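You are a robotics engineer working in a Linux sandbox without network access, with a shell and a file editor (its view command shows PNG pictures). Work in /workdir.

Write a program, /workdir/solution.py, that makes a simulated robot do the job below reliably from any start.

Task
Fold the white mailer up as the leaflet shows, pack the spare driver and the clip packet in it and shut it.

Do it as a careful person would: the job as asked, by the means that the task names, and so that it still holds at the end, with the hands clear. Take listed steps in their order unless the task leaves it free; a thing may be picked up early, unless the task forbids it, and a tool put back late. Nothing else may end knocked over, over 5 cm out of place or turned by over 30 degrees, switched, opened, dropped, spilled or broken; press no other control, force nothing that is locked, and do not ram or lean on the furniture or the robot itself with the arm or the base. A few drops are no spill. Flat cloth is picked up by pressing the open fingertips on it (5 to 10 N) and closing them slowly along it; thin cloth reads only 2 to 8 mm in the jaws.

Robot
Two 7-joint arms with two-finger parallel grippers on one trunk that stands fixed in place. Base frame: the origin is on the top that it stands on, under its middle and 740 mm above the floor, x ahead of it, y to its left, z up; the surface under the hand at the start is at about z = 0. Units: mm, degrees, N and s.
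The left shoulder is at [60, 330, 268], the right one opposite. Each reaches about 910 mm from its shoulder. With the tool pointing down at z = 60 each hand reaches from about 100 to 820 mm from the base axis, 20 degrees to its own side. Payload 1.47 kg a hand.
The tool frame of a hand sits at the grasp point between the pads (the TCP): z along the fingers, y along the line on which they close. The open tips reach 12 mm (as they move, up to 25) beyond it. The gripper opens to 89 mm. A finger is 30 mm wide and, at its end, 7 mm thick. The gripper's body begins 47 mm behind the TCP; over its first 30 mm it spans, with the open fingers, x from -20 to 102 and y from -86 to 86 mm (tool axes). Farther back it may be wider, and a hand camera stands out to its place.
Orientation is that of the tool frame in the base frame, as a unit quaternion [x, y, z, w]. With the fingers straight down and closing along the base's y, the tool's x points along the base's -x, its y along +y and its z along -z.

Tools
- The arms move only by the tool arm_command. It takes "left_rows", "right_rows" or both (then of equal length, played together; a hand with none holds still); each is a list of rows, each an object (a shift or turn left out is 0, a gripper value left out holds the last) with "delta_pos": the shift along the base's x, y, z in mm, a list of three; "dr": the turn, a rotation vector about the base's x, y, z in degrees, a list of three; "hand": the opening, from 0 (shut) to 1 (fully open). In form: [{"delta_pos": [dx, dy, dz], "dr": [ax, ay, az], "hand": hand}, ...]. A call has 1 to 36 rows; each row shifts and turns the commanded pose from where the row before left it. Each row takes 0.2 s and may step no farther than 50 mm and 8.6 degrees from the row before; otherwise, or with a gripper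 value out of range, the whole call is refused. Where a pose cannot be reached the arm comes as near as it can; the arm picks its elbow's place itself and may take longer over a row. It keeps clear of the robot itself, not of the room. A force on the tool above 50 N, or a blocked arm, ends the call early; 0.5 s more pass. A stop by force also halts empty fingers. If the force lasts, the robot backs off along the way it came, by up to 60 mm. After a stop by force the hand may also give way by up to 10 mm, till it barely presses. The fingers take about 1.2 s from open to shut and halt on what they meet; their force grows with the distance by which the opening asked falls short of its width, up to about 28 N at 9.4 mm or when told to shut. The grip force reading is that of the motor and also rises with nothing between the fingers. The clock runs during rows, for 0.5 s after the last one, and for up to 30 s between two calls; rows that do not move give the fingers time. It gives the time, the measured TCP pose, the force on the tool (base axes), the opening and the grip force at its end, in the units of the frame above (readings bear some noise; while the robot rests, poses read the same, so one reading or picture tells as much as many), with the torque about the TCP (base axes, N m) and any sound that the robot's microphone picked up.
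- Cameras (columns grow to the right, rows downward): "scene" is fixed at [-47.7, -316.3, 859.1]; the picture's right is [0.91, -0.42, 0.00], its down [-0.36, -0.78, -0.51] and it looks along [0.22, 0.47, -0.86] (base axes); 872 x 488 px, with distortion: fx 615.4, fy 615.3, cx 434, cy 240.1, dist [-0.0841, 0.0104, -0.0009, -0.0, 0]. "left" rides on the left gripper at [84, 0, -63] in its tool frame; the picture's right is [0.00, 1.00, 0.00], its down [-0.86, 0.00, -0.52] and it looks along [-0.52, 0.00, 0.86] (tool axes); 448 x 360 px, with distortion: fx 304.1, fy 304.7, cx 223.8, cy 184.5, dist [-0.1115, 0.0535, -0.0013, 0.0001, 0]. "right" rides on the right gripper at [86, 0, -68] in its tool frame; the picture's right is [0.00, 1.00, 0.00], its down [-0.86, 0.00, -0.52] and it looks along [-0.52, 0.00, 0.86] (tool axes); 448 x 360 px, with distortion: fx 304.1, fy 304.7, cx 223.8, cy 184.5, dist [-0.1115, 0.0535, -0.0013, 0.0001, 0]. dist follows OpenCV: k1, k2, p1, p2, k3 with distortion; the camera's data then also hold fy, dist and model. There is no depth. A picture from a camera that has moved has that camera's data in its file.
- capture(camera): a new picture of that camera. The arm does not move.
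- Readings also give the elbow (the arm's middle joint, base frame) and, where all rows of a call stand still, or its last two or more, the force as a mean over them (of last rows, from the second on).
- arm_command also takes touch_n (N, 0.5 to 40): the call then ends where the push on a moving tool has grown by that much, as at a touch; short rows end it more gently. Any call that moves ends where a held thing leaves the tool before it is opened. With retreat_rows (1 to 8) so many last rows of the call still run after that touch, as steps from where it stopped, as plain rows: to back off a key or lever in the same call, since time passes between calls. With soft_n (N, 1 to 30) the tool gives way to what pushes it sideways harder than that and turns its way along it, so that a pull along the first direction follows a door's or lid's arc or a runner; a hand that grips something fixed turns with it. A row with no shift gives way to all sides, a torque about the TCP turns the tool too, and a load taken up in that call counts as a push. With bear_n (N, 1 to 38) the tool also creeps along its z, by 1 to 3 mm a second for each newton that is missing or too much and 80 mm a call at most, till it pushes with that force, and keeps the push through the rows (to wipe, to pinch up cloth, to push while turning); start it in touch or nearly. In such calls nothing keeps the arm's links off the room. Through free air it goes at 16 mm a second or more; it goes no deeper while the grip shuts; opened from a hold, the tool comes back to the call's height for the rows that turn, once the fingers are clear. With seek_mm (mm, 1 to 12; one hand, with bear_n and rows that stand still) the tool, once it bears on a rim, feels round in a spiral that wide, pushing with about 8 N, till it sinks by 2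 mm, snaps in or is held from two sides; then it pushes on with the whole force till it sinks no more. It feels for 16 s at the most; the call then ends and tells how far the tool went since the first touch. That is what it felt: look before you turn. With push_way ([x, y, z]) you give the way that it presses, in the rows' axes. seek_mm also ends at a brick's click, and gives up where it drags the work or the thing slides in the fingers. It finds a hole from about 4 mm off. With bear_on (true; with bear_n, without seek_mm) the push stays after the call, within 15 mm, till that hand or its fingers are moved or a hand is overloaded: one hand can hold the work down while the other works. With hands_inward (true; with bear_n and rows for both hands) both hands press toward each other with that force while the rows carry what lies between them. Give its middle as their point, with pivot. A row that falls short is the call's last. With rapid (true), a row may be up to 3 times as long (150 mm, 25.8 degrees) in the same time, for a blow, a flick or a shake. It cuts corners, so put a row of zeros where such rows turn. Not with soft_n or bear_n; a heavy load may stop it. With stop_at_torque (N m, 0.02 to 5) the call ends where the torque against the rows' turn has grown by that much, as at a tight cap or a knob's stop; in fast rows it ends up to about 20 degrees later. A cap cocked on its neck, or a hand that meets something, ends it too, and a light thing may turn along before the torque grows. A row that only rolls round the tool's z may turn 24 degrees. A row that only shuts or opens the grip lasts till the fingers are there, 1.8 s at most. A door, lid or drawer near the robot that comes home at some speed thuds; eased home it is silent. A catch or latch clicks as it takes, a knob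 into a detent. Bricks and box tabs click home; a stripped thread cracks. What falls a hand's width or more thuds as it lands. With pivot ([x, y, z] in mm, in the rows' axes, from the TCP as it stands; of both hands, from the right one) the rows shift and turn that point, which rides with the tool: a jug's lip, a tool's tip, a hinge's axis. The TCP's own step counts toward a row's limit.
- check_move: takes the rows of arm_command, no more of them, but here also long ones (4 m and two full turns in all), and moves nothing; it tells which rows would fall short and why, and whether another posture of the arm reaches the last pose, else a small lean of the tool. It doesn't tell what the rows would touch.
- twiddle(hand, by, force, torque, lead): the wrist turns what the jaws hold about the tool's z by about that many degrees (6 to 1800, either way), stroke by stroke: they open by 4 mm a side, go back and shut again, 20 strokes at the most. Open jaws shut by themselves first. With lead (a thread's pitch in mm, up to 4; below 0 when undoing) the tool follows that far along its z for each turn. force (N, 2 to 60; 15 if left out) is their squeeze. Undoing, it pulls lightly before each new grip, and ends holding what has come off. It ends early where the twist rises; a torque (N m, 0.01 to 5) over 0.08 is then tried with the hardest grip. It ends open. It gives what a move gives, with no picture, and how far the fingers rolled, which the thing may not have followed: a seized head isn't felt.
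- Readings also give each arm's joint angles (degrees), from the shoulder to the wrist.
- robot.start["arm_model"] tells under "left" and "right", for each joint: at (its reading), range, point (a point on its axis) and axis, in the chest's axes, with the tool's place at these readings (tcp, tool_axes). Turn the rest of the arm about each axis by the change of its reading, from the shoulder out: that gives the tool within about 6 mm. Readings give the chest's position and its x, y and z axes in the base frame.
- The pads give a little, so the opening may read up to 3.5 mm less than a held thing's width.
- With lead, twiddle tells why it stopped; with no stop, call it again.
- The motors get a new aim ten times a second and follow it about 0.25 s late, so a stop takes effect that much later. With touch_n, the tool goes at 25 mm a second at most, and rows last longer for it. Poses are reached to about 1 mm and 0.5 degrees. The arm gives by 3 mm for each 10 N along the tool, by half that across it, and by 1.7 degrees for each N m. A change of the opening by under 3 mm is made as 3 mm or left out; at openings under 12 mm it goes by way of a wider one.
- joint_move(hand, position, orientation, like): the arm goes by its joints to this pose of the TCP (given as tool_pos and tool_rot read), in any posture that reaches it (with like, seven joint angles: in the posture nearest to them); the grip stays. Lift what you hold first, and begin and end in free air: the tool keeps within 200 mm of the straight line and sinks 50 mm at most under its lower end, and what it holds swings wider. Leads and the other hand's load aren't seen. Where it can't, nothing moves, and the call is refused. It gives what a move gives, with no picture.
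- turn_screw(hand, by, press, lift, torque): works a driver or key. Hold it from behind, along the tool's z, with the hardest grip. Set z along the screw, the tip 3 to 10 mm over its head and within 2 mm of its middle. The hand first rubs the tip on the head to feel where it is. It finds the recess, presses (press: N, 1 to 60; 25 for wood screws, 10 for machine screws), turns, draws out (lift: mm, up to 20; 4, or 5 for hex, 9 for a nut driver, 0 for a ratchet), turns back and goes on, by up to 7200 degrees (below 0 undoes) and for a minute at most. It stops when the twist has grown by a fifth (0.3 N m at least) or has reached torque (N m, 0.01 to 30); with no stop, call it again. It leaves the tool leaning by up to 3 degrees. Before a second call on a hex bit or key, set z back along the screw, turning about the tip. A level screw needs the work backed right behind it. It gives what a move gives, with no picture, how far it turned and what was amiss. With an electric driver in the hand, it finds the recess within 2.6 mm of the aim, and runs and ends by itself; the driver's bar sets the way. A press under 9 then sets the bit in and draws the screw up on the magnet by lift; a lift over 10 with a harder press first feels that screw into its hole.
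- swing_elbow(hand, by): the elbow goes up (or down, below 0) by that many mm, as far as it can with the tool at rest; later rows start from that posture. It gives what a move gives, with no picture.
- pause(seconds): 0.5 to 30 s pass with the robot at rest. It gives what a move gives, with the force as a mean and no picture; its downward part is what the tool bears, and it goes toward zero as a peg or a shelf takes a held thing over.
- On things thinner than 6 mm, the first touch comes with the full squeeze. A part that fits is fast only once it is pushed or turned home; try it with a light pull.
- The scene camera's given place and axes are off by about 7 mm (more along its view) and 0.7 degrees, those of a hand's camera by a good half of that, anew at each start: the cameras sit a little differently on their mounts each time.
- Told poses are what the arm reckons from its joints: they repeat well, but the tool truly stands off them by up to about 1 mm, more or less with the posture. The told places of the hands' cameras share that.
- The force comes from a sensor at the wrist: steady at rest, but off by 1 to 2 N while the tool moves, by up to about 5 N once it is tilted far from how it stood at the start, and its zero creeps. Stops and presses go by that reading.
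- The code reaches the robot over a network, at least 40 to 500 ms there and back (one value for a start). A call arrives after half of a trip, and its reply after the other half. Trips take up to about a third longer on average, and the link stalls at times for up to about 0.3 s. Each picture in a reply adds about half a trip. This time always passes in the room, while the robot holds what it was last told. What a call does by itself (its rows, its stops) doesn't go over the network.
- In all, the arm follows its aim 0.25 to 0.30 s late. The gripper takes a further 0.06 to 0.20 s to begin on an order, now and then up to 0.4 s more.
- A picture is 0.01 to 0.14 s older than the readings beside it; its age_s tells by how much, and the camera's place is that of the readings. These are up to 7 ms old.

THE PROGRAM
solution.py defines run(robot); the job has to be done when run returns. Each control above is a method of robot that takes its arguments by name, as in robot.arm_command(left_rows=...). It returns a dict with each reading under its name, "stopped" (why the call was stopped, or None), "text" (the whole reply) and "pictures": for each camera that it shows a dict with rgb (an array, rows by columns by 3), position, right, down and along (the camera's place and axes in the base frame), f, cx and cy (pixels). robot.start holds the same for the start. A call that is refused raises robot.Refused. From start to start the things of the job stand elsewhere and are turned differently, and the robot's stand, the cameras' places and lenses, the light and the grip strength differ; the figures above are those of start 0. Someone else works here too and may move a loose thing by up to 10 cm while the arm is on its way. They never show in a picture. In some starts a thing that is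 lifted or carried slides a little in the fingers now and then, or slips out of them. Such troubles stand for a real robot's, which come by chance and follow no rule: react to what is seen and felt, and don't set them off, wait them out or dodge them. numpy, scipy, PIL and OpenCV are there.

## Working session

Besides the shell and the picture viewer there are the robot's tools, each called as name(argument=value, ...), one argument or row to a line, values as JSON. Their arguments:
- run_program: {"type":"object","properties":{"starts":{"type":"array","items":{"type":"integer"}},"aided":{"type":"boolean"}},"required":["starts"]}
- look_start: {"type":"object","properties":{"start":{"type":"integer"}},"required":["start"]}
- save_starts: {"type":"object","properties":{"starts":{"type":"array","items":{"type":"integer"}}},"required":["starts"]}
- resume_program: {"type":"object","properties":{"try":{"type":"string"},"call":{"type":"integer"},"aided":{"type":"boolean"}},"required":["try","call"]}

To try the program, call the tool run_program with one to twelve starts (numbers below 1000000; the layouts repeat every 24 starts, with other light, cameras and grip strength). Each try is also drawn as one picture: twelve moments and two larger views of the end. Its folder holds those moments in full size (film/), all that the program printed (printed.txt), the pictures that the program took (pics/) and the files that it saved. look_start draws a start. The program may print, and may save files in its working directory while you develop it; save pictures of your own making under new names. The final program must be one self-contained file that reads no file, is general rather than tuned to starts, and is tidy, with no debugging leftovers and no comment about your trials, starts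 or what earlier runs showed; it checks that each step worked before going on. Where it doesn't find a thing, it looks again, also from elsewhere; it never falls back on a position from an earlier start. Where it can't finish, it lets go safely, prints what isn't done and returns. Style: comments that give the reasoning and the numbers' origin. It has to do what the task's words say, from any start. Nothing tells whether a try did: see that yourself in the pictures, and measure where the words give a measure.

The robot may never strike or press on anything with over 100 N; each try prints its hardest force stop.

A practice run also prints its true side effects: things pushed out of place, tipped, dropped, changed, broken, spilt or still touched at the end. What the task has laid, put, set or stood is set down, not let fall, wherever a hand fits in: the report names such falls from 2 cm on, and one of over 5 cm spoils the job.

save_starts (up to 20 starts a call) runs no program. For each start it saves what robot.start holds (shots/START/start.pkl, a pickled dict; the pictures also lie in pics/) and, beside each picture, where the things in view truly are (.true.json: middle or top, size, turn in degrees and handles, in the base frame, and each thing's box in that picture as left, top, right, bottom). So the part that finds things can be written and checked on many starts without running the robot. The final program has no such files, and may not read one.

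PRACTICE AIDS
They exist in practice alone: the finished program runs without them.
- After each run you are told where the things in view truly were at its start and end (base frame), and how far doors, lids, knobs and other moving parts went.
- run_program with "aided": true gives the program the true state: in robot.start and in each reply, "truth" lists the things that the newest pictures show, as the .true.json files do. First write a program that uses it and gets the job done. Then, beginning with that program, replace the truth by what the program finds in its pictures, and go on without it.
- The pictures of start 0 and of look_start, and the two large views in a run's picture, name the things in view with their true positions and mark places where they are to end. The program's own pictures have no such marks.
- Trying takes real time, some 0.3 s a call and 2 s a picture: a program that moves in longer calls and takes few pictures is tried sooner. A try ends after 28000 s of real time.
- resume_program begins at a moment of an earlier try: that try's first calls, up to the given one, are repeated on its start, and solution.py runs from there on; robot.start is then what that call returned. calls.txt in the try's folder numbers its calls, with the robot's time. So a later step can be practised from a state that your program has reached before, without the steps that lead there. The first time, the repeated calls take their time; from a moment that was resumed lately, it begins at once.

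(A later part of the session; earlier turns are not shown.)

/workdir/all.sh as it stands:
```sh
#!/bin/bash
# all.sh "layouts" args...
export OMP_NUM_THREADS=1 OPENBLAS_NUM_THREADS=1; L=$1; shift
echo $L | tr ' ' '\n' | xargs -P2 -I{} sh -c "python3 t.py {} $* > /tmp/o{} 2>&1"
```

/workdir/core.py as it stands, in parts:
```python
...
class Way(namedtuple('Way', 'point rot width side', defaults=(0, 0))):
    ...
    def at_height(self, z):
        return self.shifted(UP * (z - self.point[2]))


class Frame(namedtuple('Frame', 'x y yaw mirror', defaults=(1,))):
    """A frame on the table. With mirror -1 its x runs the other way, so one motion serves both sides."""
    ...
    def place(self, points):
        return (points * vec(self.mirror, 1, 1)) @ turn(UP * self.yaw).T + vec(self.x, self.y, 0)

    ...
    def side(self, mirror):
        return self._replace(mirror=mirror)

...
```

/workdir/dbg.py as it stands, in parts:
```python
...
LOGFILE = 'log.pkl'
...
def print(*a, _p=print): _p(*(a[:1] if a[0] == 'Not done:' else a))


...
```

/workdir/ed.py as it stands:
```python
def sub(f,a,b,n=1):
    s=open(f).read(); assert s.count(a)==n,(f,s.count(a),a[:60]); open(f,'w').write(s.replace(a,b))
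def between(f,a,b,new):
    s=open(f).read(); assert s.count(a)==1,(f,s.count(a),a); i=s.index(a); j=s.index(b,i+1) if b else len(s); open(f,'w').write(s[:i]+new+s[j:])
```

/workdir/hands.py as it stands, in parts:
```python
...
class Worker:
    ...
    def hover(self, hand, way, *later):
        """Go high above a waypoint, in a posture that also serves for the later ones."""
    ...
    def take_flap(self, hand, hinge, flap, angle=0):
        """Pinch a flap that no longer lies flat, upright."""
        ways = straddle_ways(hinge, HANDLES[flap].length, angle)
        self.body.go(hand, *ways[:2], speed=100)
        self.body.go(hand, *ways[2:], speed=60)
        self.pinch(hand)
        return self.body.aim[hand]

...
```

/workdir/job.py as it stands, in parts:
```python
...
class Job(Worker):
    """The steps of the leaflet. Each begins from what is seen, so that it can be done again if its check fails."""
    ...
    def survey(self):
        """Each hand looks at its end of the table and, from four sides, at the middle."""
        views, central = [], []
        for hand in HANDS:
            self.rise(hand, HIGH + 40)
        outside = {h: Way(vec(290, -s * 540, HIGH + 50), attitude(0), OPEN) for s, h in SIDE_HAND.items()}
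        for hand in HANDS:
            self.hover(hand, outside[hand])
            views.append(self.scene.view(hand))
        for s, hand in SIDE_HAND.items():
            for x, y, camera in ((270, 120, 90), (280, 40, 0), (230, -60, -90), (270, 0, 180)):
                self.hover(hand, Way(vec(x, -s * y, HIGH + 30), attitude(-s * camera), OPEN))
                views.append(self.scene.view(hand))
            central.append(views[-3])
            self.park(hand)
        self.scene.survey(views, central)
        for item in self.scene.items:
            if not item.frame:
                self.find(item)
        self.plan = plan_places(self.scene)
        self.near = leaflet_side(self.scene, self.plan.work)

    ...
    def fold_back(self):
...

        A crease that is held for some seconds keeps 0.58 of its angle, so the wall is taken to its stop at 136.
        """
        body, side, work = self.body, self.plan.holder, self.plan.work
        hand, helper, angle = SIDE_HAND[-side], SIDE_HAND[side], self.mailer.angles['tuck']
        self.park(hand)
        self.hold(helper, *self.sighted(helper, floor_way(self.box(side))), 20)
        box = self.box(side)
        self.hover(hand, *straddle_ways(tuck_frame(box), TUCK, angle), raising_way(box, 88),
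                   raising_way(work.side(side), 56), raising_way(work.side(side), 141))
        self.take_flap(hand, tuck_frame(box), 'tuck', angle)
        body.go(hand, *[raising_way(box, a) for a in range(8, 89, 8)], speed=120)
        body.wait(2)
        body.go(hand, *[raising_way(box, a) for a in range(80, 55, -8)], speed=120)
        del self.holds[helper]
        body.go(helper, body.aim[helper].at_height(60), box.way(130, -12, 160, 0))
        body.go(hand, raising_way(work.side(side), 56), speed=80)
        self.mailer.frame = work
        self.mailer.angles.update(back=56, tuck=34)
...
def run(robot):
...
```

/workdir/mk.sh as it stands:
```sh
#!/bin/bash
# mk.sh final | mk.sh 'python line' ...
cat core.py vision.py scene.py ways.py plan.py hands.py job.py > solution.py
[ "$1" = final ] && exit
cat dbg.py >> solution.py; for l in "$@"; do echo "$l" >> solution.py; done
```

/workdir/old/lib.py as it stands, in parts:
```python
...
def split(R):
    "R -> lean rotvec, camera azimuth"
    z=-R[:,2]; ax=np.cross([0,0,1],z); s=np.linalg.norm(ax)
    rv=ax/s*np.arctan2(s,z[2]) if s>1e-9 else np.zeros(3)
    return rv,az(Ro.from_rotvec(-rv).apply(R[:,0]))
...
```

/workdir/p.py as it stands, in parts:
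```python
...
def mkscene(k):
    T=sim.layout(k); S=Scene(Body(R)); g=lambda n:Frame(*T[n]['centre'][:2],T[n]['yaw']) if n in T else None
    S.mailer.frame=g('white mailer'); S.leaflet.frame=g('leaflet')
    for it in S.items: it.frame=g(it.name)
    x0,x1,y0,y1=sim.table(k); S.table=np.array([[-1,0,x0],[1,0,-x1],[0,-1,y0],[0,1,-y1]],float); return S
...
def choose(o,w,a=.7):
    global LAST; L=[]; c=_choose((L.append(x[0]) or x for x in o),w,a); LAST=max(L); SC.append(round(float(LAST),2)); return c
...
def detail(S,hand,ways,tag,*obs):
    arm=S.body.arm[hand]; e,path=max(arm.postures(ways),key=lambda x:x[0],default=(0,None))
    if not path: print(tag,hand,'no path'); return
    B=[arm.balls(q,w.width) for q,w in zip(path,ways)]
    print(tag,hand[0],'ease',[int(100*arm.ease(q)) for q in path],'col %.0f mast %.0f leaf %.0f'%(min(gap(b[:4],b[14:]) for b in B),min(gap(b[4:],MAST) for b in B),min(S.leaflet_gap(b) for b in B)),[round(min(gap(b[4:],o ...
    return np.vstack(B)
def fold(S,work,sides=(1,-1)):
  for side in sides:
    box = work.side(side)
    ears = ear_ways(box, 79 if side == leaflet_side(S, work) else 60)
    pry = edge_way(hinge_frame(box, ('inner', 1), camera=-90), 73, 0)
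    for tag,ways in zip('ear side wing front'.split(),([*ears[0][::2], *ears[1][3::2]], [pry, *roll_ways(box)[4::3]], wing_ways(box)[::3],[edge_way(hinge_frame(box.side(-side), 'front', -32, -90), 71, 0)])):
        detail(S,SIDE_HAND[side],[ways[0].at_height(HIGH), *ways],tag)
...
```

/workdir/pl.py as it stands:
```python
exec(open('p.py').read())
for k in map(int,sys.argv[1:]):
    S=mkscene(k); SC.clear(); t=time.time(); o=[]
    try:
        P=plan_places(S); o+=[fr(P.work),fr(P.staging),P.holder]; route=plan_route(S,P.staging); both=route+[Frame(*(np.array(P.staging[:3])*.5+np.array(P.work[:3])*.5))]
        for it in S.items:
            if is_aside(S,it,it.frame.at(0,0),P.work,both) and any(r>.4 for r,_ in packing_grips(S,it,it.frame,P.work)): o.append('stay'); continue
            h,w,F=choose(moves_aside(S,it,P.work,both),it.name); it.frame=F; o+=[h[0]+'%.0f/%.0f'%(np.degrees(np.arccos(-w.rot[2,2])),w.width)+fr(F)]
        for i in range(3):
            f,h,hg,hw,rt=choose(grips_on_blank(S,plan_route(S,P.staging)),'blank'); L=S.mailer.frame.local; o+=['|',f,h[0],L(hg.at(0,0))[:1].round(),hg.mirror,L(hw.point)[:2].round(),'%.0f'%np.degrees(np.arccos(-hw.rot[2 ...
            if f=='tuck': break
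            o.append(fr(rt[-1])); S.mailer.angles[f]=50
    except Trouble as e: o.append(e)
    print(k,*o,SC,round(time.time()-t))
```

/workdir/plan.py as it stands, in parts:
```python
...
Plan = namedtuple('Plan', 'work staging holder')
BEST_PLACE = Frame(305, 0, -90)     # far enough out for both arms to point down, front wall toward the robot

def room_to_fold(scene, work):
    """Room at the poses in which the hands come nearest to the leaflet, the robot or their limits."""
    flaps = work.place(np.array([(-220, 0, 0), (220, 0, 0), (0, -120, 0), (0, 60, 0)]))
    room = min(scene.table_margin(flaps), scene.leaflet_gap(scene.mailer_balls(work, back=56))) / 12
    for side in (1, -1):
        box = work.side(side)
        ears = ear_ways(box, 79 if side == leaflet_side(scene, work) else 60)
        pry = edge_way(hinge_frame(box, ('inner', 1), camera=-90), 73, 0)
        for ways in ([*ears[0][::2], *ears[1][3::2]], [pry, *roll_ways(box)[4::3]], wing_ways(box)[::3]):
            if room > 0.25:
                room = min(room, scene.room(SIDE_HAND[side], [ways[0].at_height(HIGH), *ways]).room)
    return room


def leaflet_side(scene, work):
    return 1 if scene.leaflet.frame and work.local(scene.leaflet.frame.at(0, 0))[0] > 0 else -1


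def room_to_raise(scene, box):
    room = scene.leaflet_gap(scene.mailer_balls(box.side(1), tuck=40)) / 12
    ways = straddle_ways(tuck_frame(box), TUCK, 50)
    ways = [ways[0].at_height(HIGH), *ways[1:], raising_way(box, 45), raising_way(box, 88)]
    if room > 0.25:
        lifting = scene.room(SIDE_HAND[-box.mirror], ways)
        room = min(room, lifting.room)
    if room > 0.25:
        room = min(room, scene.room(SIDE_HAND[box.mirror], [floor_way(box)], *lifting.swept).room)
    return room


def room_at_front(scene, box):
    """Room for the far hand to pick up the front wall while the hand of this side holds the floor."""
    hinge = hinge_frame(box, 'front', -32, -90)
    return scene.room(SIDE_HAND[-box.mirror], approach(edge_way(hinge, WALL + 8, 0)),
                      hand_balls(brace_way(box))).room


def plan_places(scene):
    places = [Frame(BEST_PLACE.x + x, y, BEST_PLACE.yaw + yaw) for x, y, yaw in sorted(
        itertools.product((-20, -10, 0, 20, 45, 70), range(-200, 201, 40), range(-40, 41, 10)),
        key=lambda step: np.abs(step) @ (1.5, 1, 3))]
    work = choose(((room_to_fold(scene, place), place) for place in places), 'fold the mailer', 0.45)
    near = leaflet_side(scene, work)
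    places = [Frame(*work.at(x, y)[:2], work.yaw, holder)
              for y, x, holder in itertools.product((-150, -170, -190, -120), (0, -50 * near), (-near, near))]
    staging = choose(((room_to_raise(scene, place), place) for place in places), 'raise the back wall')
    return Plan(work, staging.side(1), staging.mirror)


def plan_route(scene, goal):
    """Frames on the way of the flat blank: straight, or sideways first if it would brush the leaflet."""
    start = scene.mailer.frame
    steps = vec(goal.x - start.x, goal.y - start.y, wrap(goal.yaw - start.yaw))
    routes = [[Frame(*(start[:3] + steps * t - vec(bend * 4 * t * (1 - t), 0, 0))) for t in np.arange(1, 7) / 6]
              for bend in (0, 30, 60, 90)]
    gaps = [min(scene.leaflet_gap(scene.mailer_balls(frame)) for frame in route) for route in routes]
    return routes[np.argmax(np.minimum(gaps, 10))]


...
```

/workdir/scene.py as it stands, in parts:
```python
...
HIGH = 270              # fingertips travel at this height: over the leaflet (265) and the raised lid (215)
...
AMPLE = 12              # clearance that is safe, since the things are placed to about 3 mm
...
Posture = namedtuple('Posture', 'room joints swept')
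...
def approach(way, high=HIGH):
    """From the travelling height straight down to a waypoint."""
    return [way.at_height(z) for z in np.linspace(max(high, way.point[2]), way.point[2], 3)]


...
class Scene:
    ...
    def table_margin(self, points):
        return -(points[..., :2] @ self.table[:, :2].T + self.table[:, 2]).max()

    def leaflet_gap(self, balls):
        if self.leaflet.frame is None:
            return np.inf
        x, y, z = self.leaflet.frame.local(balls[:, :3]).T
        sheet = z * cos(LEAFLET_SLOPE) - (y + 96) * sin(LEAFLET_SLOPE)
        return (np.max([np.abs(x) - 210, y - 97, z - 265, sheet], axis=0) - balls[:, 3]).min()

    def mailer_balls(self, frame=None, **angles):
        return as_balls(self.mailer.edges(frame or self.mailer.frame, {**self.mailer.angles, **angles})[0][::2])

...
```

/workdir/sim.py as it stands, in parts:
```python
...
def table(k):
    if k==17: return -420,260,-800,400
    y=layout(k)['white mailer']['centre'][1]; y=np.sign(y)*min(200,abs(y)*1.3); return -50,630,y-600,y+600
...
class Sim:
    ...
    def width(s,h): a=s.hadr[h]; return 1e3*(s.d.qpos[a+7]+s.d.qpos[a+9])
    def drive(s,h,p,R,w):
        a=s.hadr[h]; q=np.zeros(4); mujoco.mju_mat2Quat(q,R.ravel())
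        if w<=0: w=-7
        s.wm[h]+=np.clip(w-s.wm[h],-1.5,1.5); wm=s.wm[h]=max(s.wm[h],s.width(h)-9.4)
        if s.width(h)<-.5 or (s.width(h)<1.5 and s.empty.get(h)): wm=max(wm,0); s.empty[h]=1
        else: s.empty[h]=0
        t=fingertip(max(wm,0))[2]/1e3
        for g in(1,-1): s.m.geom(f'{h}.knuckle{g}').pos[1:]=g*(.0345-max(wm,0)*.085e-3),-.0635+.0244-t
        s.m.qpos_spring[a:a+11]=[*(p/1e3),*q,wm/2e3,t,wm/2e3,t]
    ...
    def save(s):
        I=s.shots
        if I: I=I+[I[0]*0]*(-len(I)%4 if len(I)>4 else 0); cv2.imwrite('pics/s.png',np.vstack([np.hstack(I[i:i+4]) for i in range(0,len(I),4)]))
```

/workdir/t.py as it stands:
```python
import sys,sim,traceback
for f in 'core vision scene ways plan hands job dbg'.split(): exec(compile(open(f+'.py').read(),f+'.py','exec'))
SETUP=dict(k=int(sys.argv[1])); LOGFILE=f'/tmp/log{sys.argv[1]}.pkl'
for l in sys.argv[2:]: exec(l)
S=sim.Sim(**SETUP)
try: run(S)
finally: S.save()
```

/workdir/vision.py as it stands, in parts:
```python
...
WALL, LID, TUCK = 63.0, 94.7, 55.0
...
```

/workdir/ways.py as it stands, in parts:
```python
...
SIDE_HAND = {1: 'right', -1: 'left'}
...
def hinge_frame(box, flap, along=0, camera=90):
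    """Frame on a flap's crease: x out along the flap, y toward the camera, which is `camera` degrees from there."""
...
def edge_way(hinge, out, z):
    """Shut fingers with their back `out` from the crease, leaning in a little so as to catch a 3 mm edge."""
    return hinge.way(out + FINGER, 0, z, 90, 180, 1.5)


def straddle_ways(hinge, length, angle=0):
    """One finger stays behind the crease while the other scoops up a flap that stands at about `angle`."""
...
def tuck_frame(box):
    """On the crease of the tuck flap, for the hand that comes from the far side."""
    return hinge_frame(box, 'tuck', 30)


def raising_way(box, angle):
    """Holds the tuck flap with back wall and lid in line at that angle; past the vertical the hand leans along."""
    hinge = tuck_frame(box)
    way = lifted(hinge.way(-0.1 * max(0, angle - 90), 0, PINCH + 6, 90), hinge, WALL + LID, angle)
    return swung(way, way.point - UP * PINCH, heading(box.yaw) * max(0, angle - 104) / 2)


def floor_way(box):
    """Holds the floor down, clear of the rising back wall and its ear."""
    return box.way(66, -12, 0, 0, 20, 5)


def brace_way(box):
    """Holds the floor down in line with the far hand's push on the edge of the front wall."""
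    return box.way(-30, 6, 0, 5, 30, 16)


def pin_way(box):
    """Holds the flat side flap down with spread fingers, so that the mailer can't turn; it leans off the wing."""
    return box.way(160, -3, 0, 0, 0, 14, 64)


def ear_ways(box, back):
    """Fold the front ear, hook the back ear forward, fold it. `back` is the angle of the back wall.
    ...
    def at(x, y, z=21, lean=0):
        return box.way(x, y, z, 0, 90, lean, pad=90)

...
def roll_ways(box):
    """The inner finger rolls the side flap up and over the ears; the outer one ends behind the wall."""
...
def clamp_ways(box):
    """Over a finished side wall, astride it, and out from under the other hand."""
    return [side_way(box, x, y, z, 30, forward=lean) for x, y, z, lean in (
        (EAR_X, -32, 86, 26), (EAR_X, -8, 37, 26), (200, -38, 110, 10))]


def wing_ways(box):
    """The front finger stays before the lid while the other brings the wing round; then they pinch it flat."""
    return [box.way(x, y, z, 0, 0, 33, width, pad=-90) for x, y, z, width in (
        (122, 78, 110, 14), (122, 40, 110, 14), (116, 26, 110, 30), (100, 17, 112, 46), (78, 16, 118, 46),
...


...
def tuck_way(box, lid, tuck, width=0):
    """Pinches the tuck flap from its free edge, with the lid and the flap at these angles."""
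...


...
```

```bash
cd /workdir && export OMP_NUM_THREADS=1 && cat > x.py <<'E'
exec(open('p.py').read())
for k,W in((0,Frame(295,0,-90)),(0,Frame(285,0,-90)),(14,Frame(295,-200,-50)),(14,Frame(350,-200,-70)),(14,Frame(400,-240,-90))):
    S=mkscene(k); print(k,W[:3],room_to_fold(S,W))
    for s in(1,-1): detail(S,SIDE_HAND[-s],[raising_way(W.side(s),a) for a in(56,100,141)],'r')
for k in(14,18):
  S=mkscene(k); R=[(round(room_to_fold(S,Frame(x,y,a)),2),x,y,a) for x in range(280,461,30) for y in range(-320,-79,40) for a in range(-120,-29,15)]
  print(sim.table(k),sorted(R)[::-1][:8])
fold(S,Frame(400,-240,-90))
E
python3 x.py | sed 's/np.float64//g'; python3 lg.py m0 103:112 | cut -c1-110
```

```text
0 (295, 0, -90) 0.4574329078439101
r l ease [100, 100, 100] col 131 mast 46 leaf 68 [] [  4.   5.  35. 119.  -3.  57. 131.]
r r ease [100, 100, 100] col 132 mast 46 leaf 76 [] [  4.   5.  35. 119.  -3.  57. 131.]
0 (285, 0, -90) 0.3838076869058207
r l ease [100, 100, 100] col 130 mast 38 leaf 76 [] [  5.   3.  35. 121.  -2.  57. 131.]
r r ease [100, 100, 100] col 130 mast 38 leaf 84 [] [  5.   3.  35. 121.  -2.  57. 131.]
14 (295, -200, -50) 0.3667247105950474
r l ease [100, 100, 100] col 336 mast 121 leaf 109 [] [  -1.   24.   61.  106.  -24.   63. -161.]
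r right no path
14 (350, -200, -70) -0.5610313810749877
r l ease [100, 100, 13] col 362 mast -51 leaf 93 [] [-56. -39. 121.  98.  17.  61. 173.]
r r ease [57, 100, 0] col 10 mast 254 leaf 188 [] [ 45. -88. -35. 181. -43.  71. 117.]
14 (400, -240, -90) -5.0
r left no path
r r ease [95, 100, 35] col 35 mast 105 leaf 244 [] [ 163.   76. -137.  176.   48.   61.   74.]
(-50, 630, (-400.0), (800.0)) [((0.94), 340, -240, -30), ((0.89), 370, -240, -30), ((0.87), 340, -200, -30), ((0.86), 310, -200, -30), ((0.84), 400, -240, -30), ((0.81), 370, -280, -30), ((0.81), 340, -160, -30), ((0.8), 370, -200, -30)]
103 hover/grip L(-66 -12 4)f(0 0 19)w-0 tf=54 wm=136 -47 0 -90 0 sd=300 419 11 180 0 cp=440 -221 8 -90 0 l=486
104 swing/swing L(-66 -12 4)f(0 0 19)w-0 
105 fold_back/take_flap L(-66 -12 4)f(0 0 19)w-0 R(30 225 24)f(0 0 0)w55 
106 L(-66 -12 4)f(0 0 19)w-0 R(30 207 28)f(0 2 1)w20 tf=80 
107 pinch/grip L(-67 -12 4)f(0 0 19)w0 R(29 207 29)f(1 0 1)w3 tf=90 
108 fold_back L(-65 -11 4)f(2 1 19)w0 R(30 55 192)f(0 1 2)w1 bw=87 tf=1 
109 fold_back/wait L(-65 -11 4)f(2 1 19)w0 R(30 56 199)f(0 2 20)w2 l=2 
110 fold_back L(-65 -12 4)f(2 1 19)w0 R(31 141 169)f(1 9 12)w3 bw=53 l=0 tf=38 
111 L(-130 2 160)f(0 0 0)w0 R(30 151 165)f(0 0 0)w2 bw=49 tf=41 wm=122 -47 1 -90 0 
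112 L(-83 -153 160)f(0 0 0)w-0 R(30 155 165)f(0 0 0)w2 tf=42 wm=277 0 0 -90 0 Traceback (most recent call last):
  File "/workdir/x.py", line 6, in <module>
    S=mkscene(k); R=[(round(room_to_fold(S,Frame(x,y,a)),2),x,y,a) for x in range(280,461,30) for y in range(-320,-79,40) for a in range(-120,-29,15)]
  File "<string>", line 6, in mkscene
  File "core.py", line 229, in __init__
    self.reading = robot.start
                   ^^^^^^^^^^^
AttributeError: 'list' object has no attribute 'start'. Did you mean: 'sort'?
```

```bash
cd /workdir && export OMP_NUM_THREADS=1 && python3 - <<'E'
from ed import *
between('plan.py','def room_to_raise','def room_at_front','''def room_to_raise(scene, box, work):
    room = scene.leaflet_gap(scene.mailer_balls(box.side(1), tuck=40)) / AMPLE
    if room > 0.25:
        first, *later = raising_ways(box, work)
        room, _, swept = min(Posture(room, None, None), scene.room(SIDE_HAND[-box.mirror], approach(first) + later))
    return room


''')
between('plan.py','def room_to_raise','def room_at_front','''def room_to_raise(scene, box, work):
    first, *later = raising_ways(box, work)
    room, _, swept = scene.room(SIDE_HAND[-box.mirror], approach(first) + later)
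    if room > 0.25:
        room = min(room, scene.room(SIDE_HAND[box.mirror], [floor_way(box)], *swept[:-2]).room,
                   scene.leaflet_gap(scene.mailer_balls(box.side(1), tuck=40)) / AMPLE)
    return room


''')
between('plan.py','def plan_places','def plan_route','''def plans(scene):
    """Room and plan, from the best place outward. Folding is always tight, so it needs only 0.65 of the room."""
    for x, y, yaw in sorted(itertools.product((-20, -10, 0, 20, 45, 70), range(-240, 241, 40), range(-60, 61, 10)),
                            key=lambda step: np.abs(step) @ (1.5, 1, 3)):
        work = Frame(BEST_PLACE.x + x, y, BEST_PLACE.yaw + yaw)
        folding, near = room_to_fold(scene, work) / 0.65, leaflet_side(scene, work)
        if folding > 0.4:
            for back, aside, holder in itertools.product((150, 170, 190, 120), (0, 50), (-near, near)):
                box = Frame(*work.at(-aside * near, -back)[:2], work.yaw, holder)
                yield min(folding, room_to_raise(scene, box, work)), Plan(work, box.side(1), holder)


''')
sub('ways.py','def floor_way','''def raising_ways(box, work):
    """The main poses of that hand; the last two are at the work place."""
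    return [*straddle_ways(tuck_frame(box), TUCK, 50), raising_way(box, 45), raising_way(box, 88),
            *[raising_way(work.side(box.mirror), angle) for angle in (56, 141)]]


def floor_way''')
between('job.py',"        self.hover(hand, *straddle_ways(tuck_frame","        self.take_flap(hand, tuck_frame","        self.hover(hand, *raising_ways(box, work))\n")
sub('job.py','self.plan = plan_places(self.scene)',"self.plan = choose(plans(self.scene), 'fold the mailer')")
sub('plan.py','back=56))) / 12','back=56))) / AMPLE')
open('p.py','a').write("plan_places=lambda S:choose(plans(S),'plan')\n")
between('sim.py','        if s.width(h)<-.5 or','        t=fingertip','')
E
grep -n -o '<joint type="slide" axis="0 {[^>]*>' sim.py; grep -n -o '<joint[^>]*slide[^>]*>' sim.py;  (timeout 550 python3 pl.py 0 14 > /tmp/a &  timeout 550 python3 pl.py 18 7 >/tmp/b; wait); cat /tmp/a /tmp/b
```

```text
33:<joint name="{h}y{s}" type="slide" axis="0 {s} 0" stiffness="6000" damping="60"/>
33:<joint name="{h}z{s}" type="slide" axis="0 0 1" stiffness="30000" damping="150"/>
35:<joint name="{h}{i}" type="slide" axis="{a}" stiffness="2800" damping="100"/>
0 (295,0,-90) (145,-50,-90) -1 l28/74(300,420,0) l14/42(460,-180,135) | tuck l [0.] 1 [ 40. 131.] 22 [0.7, 0.98, 0.95, 0.77] 8
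14 (325,-160,-40) (267,-307,-40) 1 l28/74(200,540,90) l14/42(500,0,225) | tuck r [-30.] 1 [ 10. 131.] 32 [0.83, 0.95, 0.72, 0.88] 45
18 (325,-160,-40) (267,-307,-40) 1 l28/36(200,540,0) l14/42(540,-20,225) | tuck r [0.] 1 [ 20. 131.] 32 [0.83, 1.0, 0.77, 0.82] 33
7 (305,0,-90) (155,0,-90) -1 r14/36(460,160,0) stay | ('inner', -1) l [-151.] -1 [-11.  -0.] 22 (107,-82,-100) | tuck r [-0.] 1 [-20. 131.] 22 [0.73, 1.0, 0.72, 0.73] 6
```

```bash
cd /workdir && sed -i 's/axis="0 {s} 0" stiffness="6000"/axis="0 {s} 0" range="0 .06" solreflimit=".004 1" stiffness="6000"/' sim.py && ./all.sh "0 14" TRUE_TRACK=True ATTEMPTS=1; (cat /tmp/o0 /tmp/o14) | sed 's/ [A-Za-z.]*~[^ ]*//g' | grep -v '^ *$' | cut -c1-200 | tr -s ' '; ./mk.sh TRUE_TRACK=True ATTEMPTS=1
```

```text
0 #24 15s (70 152 -85) plan [295 0 -90] [145. -50. -90.] -1 -1
1 #93 89s (138 -47 -90) tf=54
 !arms=3
2 #130 142s (278 0 -90) bw=62 tf=49
Could not fold up the back wall: the back wall stands at only 62 degrees.
Not done:
end #135 147s (278 0 -90) 40
0 #23 14s (3 166 -112) plan [ 325 -160 -40] [ 266.9 -307. -40. ] 1 -1
1 #96 96s (261 -311 -40) tf=55
 !left pole=8
2 #132 148s (314 -174 -40) bw=62 tf=49
 !arms=-40
Could not fold up the back wall: the back wall stands at only 62 degrees.
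Not done:
end #137 153s (314 -174 -40) 71
```

```bash
cd /workdir && export OMP_NUM_THREADS=1 && python3 - <<'E'
from ed import *
between('plan.py','def room_to_fold','def leaflet_side','''def room_for_both(scene, side, ways, hold):
    """Room for the hand of one side on its waypoints while the other hand is at `hold`."""
    room, _, swept = scene.room(SIDE_HAND[-side], [hold])
    return room > 0.25 and min(room, scene.room(SIDE_HAND[side], [ways[0].at_height(HIGH), *ways], *swept).room)


def room_to_fold(scene, work):
    """Room at the poses in which the hands come nearest to the leaflet, each other or their limits."""
    flaps = work.place(np.array([(-220, 0, 0), (220, 0, 0), (0, -120, 0), (0, 60, 0)]))
    room = min(scene.table_margin(flaps), scene.leaflet_gap(scene.mailer_balls(work, back=56))) / AMPLE
    near = leaflet_side(scene, work)
    for side in (near, -near):
        box = work.side(side)
        ears = ear_ways(box, 79 if side == near else 60)
        pry = edge_way(hinge_frame(box, ('inner', 1), camera=-90), 73, 0)
        pin, clamp = pin_way(work.side(-side)), clamp_ways(work.side(-side))[1]
        motions = [([*ears[0][::2], *ears[1][3::2]], pin), ([pry, *roll_ways(box)[4::3]], clamp),
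                   (wing_ways(box)[::3], clamp), ([tuck_way(box, 0, 0), tuck_way(box, -25, 78)], clamp)]
        for ways, hold in motions[:3 if side == near else 4]:
            if room > 0.25:
                room = min(room, room_for_both(scene, side, ways, hold))
    return room


''')
between('plan.py','def room_to_raise','def plans','''def room_to_raise(scene, box, work):
    """Room to raise the back wall, with the hand of the side of `box` holding the blank."""
    ways = raising_ways(box, work)
    return min(room_for_both(scene, -box.mirror, ways[:-2], floor_way(box)),
               room_for_both(scene, -box.mirror, ways[-3:], pin_way(work.side(box.mirror))),
               scene.leaflet_gap(scene.mailer_balls(box.side(1), tuck=40)) / AMPLE)


def room_at_front(scene, box):
    """The same for the front wall."""
    pry = edge_way(hinge_frame(box, 'front', -32, -90), WALL + 8, 0)
    return min(room_for_both(scene, -box.mirror, [pry], hold) for hold in (brace_way(box), pin_way(box)))


''')
sub('plan.py','''        if folding > 0.4:
''','''        if folding > 0.4 and max(room_at_front(scene, work.side(side)) for side in SIDE_HAND) > 0.4:
''')
open('t.py','w').write(open('t.py').read().replace("S=sim.Sim","""_exp=Job.expect
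def expect(self,what,c,least):
    if c=='back':
        for n,v in(('back wall',80),('tuck flap',5)): S.rest[S.hn.index(n)]=v; S.d.qpos[S.hq[S.hn.index(n)]]=np.radians(v); S.br[S.hn.index(n)]=v
        S.run(1); self.mailer.angles[c]=79
    _exp(self,what,c,least)
Job.expect=expect
S=sim.Sim"""))
E
cat > x.py <<'E'
exec(open('p.py').read())
k=int(sys.argv[1])
S=mkscene(0); W=Frame(295,0,-90); print(room_to_fold(S,W),[room_at_front(S,W.side(s)) for s in(1,-1)],[room_to_raise(S,Frame(145,-50,-90,s),W) for s in(1,-1)])
S=mkscene(k); Q=[(round(float(room_to_fold(S,Frame(x,y,a))),2),x,y,a) for x in range(280,491,30) for y in range(-320,-79,40) for a in range(-100,-29,10)]
for q in sorted(Q)[::-1][:14]:
    W=Frame(*q[1:]); print(q,np.array([room_at_front(S,W.side(s)) for s in(1,-1)]+[max(room_to_raise(S,Frame(*W.at(a,-b)[:2],W.yaw,s),W) for a in(0,50) for b in(150,100,50)) for s in(1,-1)]))
E
python3 x.py 14 >/tmp/a & python3 x.py 18 | tail -n +2; wait; cat /tmp/a
```

```text
(0.24, 340, -80, -50) [ 0.  0. -0.  0.]
(0.23, 340, -160, -50) [0.  0.2 0.  0.2]
(0.22, 310, -160, -50) [  0. -inf   0. -inf]
(0.21, 310, -200, -60) [  0. -inf   0. -inf]
(0.18, 370, -200, -60) [0.  0.3 0.1 0.3]
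(0.18, 340, -200, -60) [  0. -inf   0.  -0.]
(0.18, 280, -160, -90) [ 0.4 -inf -3.   0.1]
(0.15, 340, -80, -30) [-0.2  0.6  0.   0.4]
(0.15, 280, -200, -60) [  0. -inf   0. -inf]
(0.13, 280, -160, -80) [-4.3 -inf -4.  -inf]
(0.12, 460, -160, -40) [0.  0.9 0.1 0.9]
(0.12, 460, -200, -40) [0.  0.9 0.  1. ]
(0.12, 460, -240, -40) [0.  0.9 0.  1. ]
(0.12, 340, -120, -30) [-1.8  0.7  0.   0.7]
0.4574329078439101 [np.float64(0.7472876992602367), np.float64(0.7482732985117779)] [np.False_, np.float64(0.7482732985117779)]
(0.25, 340, -80, -30) [-0.2  0.6  0.2  0.6]
(0.23, 340, -160, -50) [0.  0.2 0.  0.2]
(0.22, 310, -120, -90) [0.7 0.3 0.3 0.5]
(0.22, 310, -160, -50) [  0. -inf   0. -inf]
(0.21, 310, -200, -60) [  0. -inf   0. -inf]
(0.19, 430, -120, -40) [0.  0.6 0.1 0.6]
(0.18, 370, -200, -60) [0.  0.3 0.1 0.3]
(0.18, 340, -200, -60) [  0. -inf   0.  -0.]
(0.17, 430, -160, -50) [0.  0.7 0.4 0.7]
(0.15, 400, -80, -50) [0.  0.3 0.  0.3]
(0.15, 280, -200, -60) [  0. -inf   0. -inf]
(0.13, 310, -80, -80) [0.1 0.5 0.  0.5]
(0.13, 280, -160, -80) [-4.3 -inf -4.  -inf]
(0.12, 460, -120, -40) [0.  0.7 0.  0.7]
```

```bash
cd /workdir && ./all.sh "0 1" TRUE_TRACK=True ATTEMPTS=1; (tail -n 12 /tmp/o0; tail -n 14 /tmp/o1) | sed 's/ [A-Za-z.]*~[^ ]*//g' | grep -v '^ *$' | cut -c1-200 | tr -s ' '; ./mk.sh TRUE_TRACK=True ATTEMPTS=1
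```

```text
(no output)
```

```bash
cd /workdir && cat t.py | head -5; cat > t.py <<'E'
import sys,sim,traceback
for f in 'core vision scene ways plan hands job dbg'.split(): exec(compile(open(f+'.py').read(),f+'.py','exec'))
SETUP=dict(k=int(sys.argv[1])); LOGFILE=f'/tmp/log{sys.argv[1]}.pkl'
for l in sys.argv[2:]: exec(l)
_exp=Job.expect
def expect(self,what,c,least):
    if c=='back':
        for n,v in(('back wall',80),('tuck flap',5)): S.rest[S.hn.index(n)]=v; S.d.qpos[S.hq[S.hn.index(n)]]=np.radians(v); S.br[S.hn.index(n)]=v
        S.run(1); self.mailer.angles[c]=79
    _exp(self,what,c,least)
Job.expect=expect
S=sim.Sim(**SETUP)
try: run(S)
finally: S.save()
E
./all.sh "0 1" TRUE_TRACK=True ATTEMPTS=1; (tail -n 16 /tmp/o0; tail -n 14 /tmp/o1) | sed 's/ [A-Za-z.]*~[^ ]*//g' | grep -v '^ *$' | cut -c1-200 | tr -s ' '
```

```text
1 #93 89s (138 -47 -90) tf=54
 !arms=3
2 #130 142s (278 0 -90) bw=63 tf=49
3 #167 191s (280 0 -91) bw=73 fw=83 lfe=-3 rfe=-3 tf=3
 !arms=8
4 #180 224s (280 0 -91) bw=60 fw=71 lbe=86 lfe=84 llw=-3
 !left limit=6
5 #201 265s (280 0 -91) rbe=86 rfe=85 rlw=-3
 !right limit=5 !right sing=14
6 #251 311s (272 6 -82) bw=68 fw=92 rbe=76 rfe=81
 !right sing=13 !left limit=4
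Could not roll the first side wall in: the flap slid off the finger.
Not done:
end #261 322s (271 6 -82) fw=83 l=-3 64
 !left limit=6 !left sing=10
8 #337 421s (295 10 -91)
 !left sing=14
9 #359 444s (295 10 -91)
10 #379 467s (295 10 -91) rlw=97
11 #403 496s (295 10 -91) llw=97
12 #407 500s (295 10 -91) tf=1
Could not fold the tuck flap: the flap is not in the jaws.
Not done:
end #418 512s (295 10 -91) 102
```

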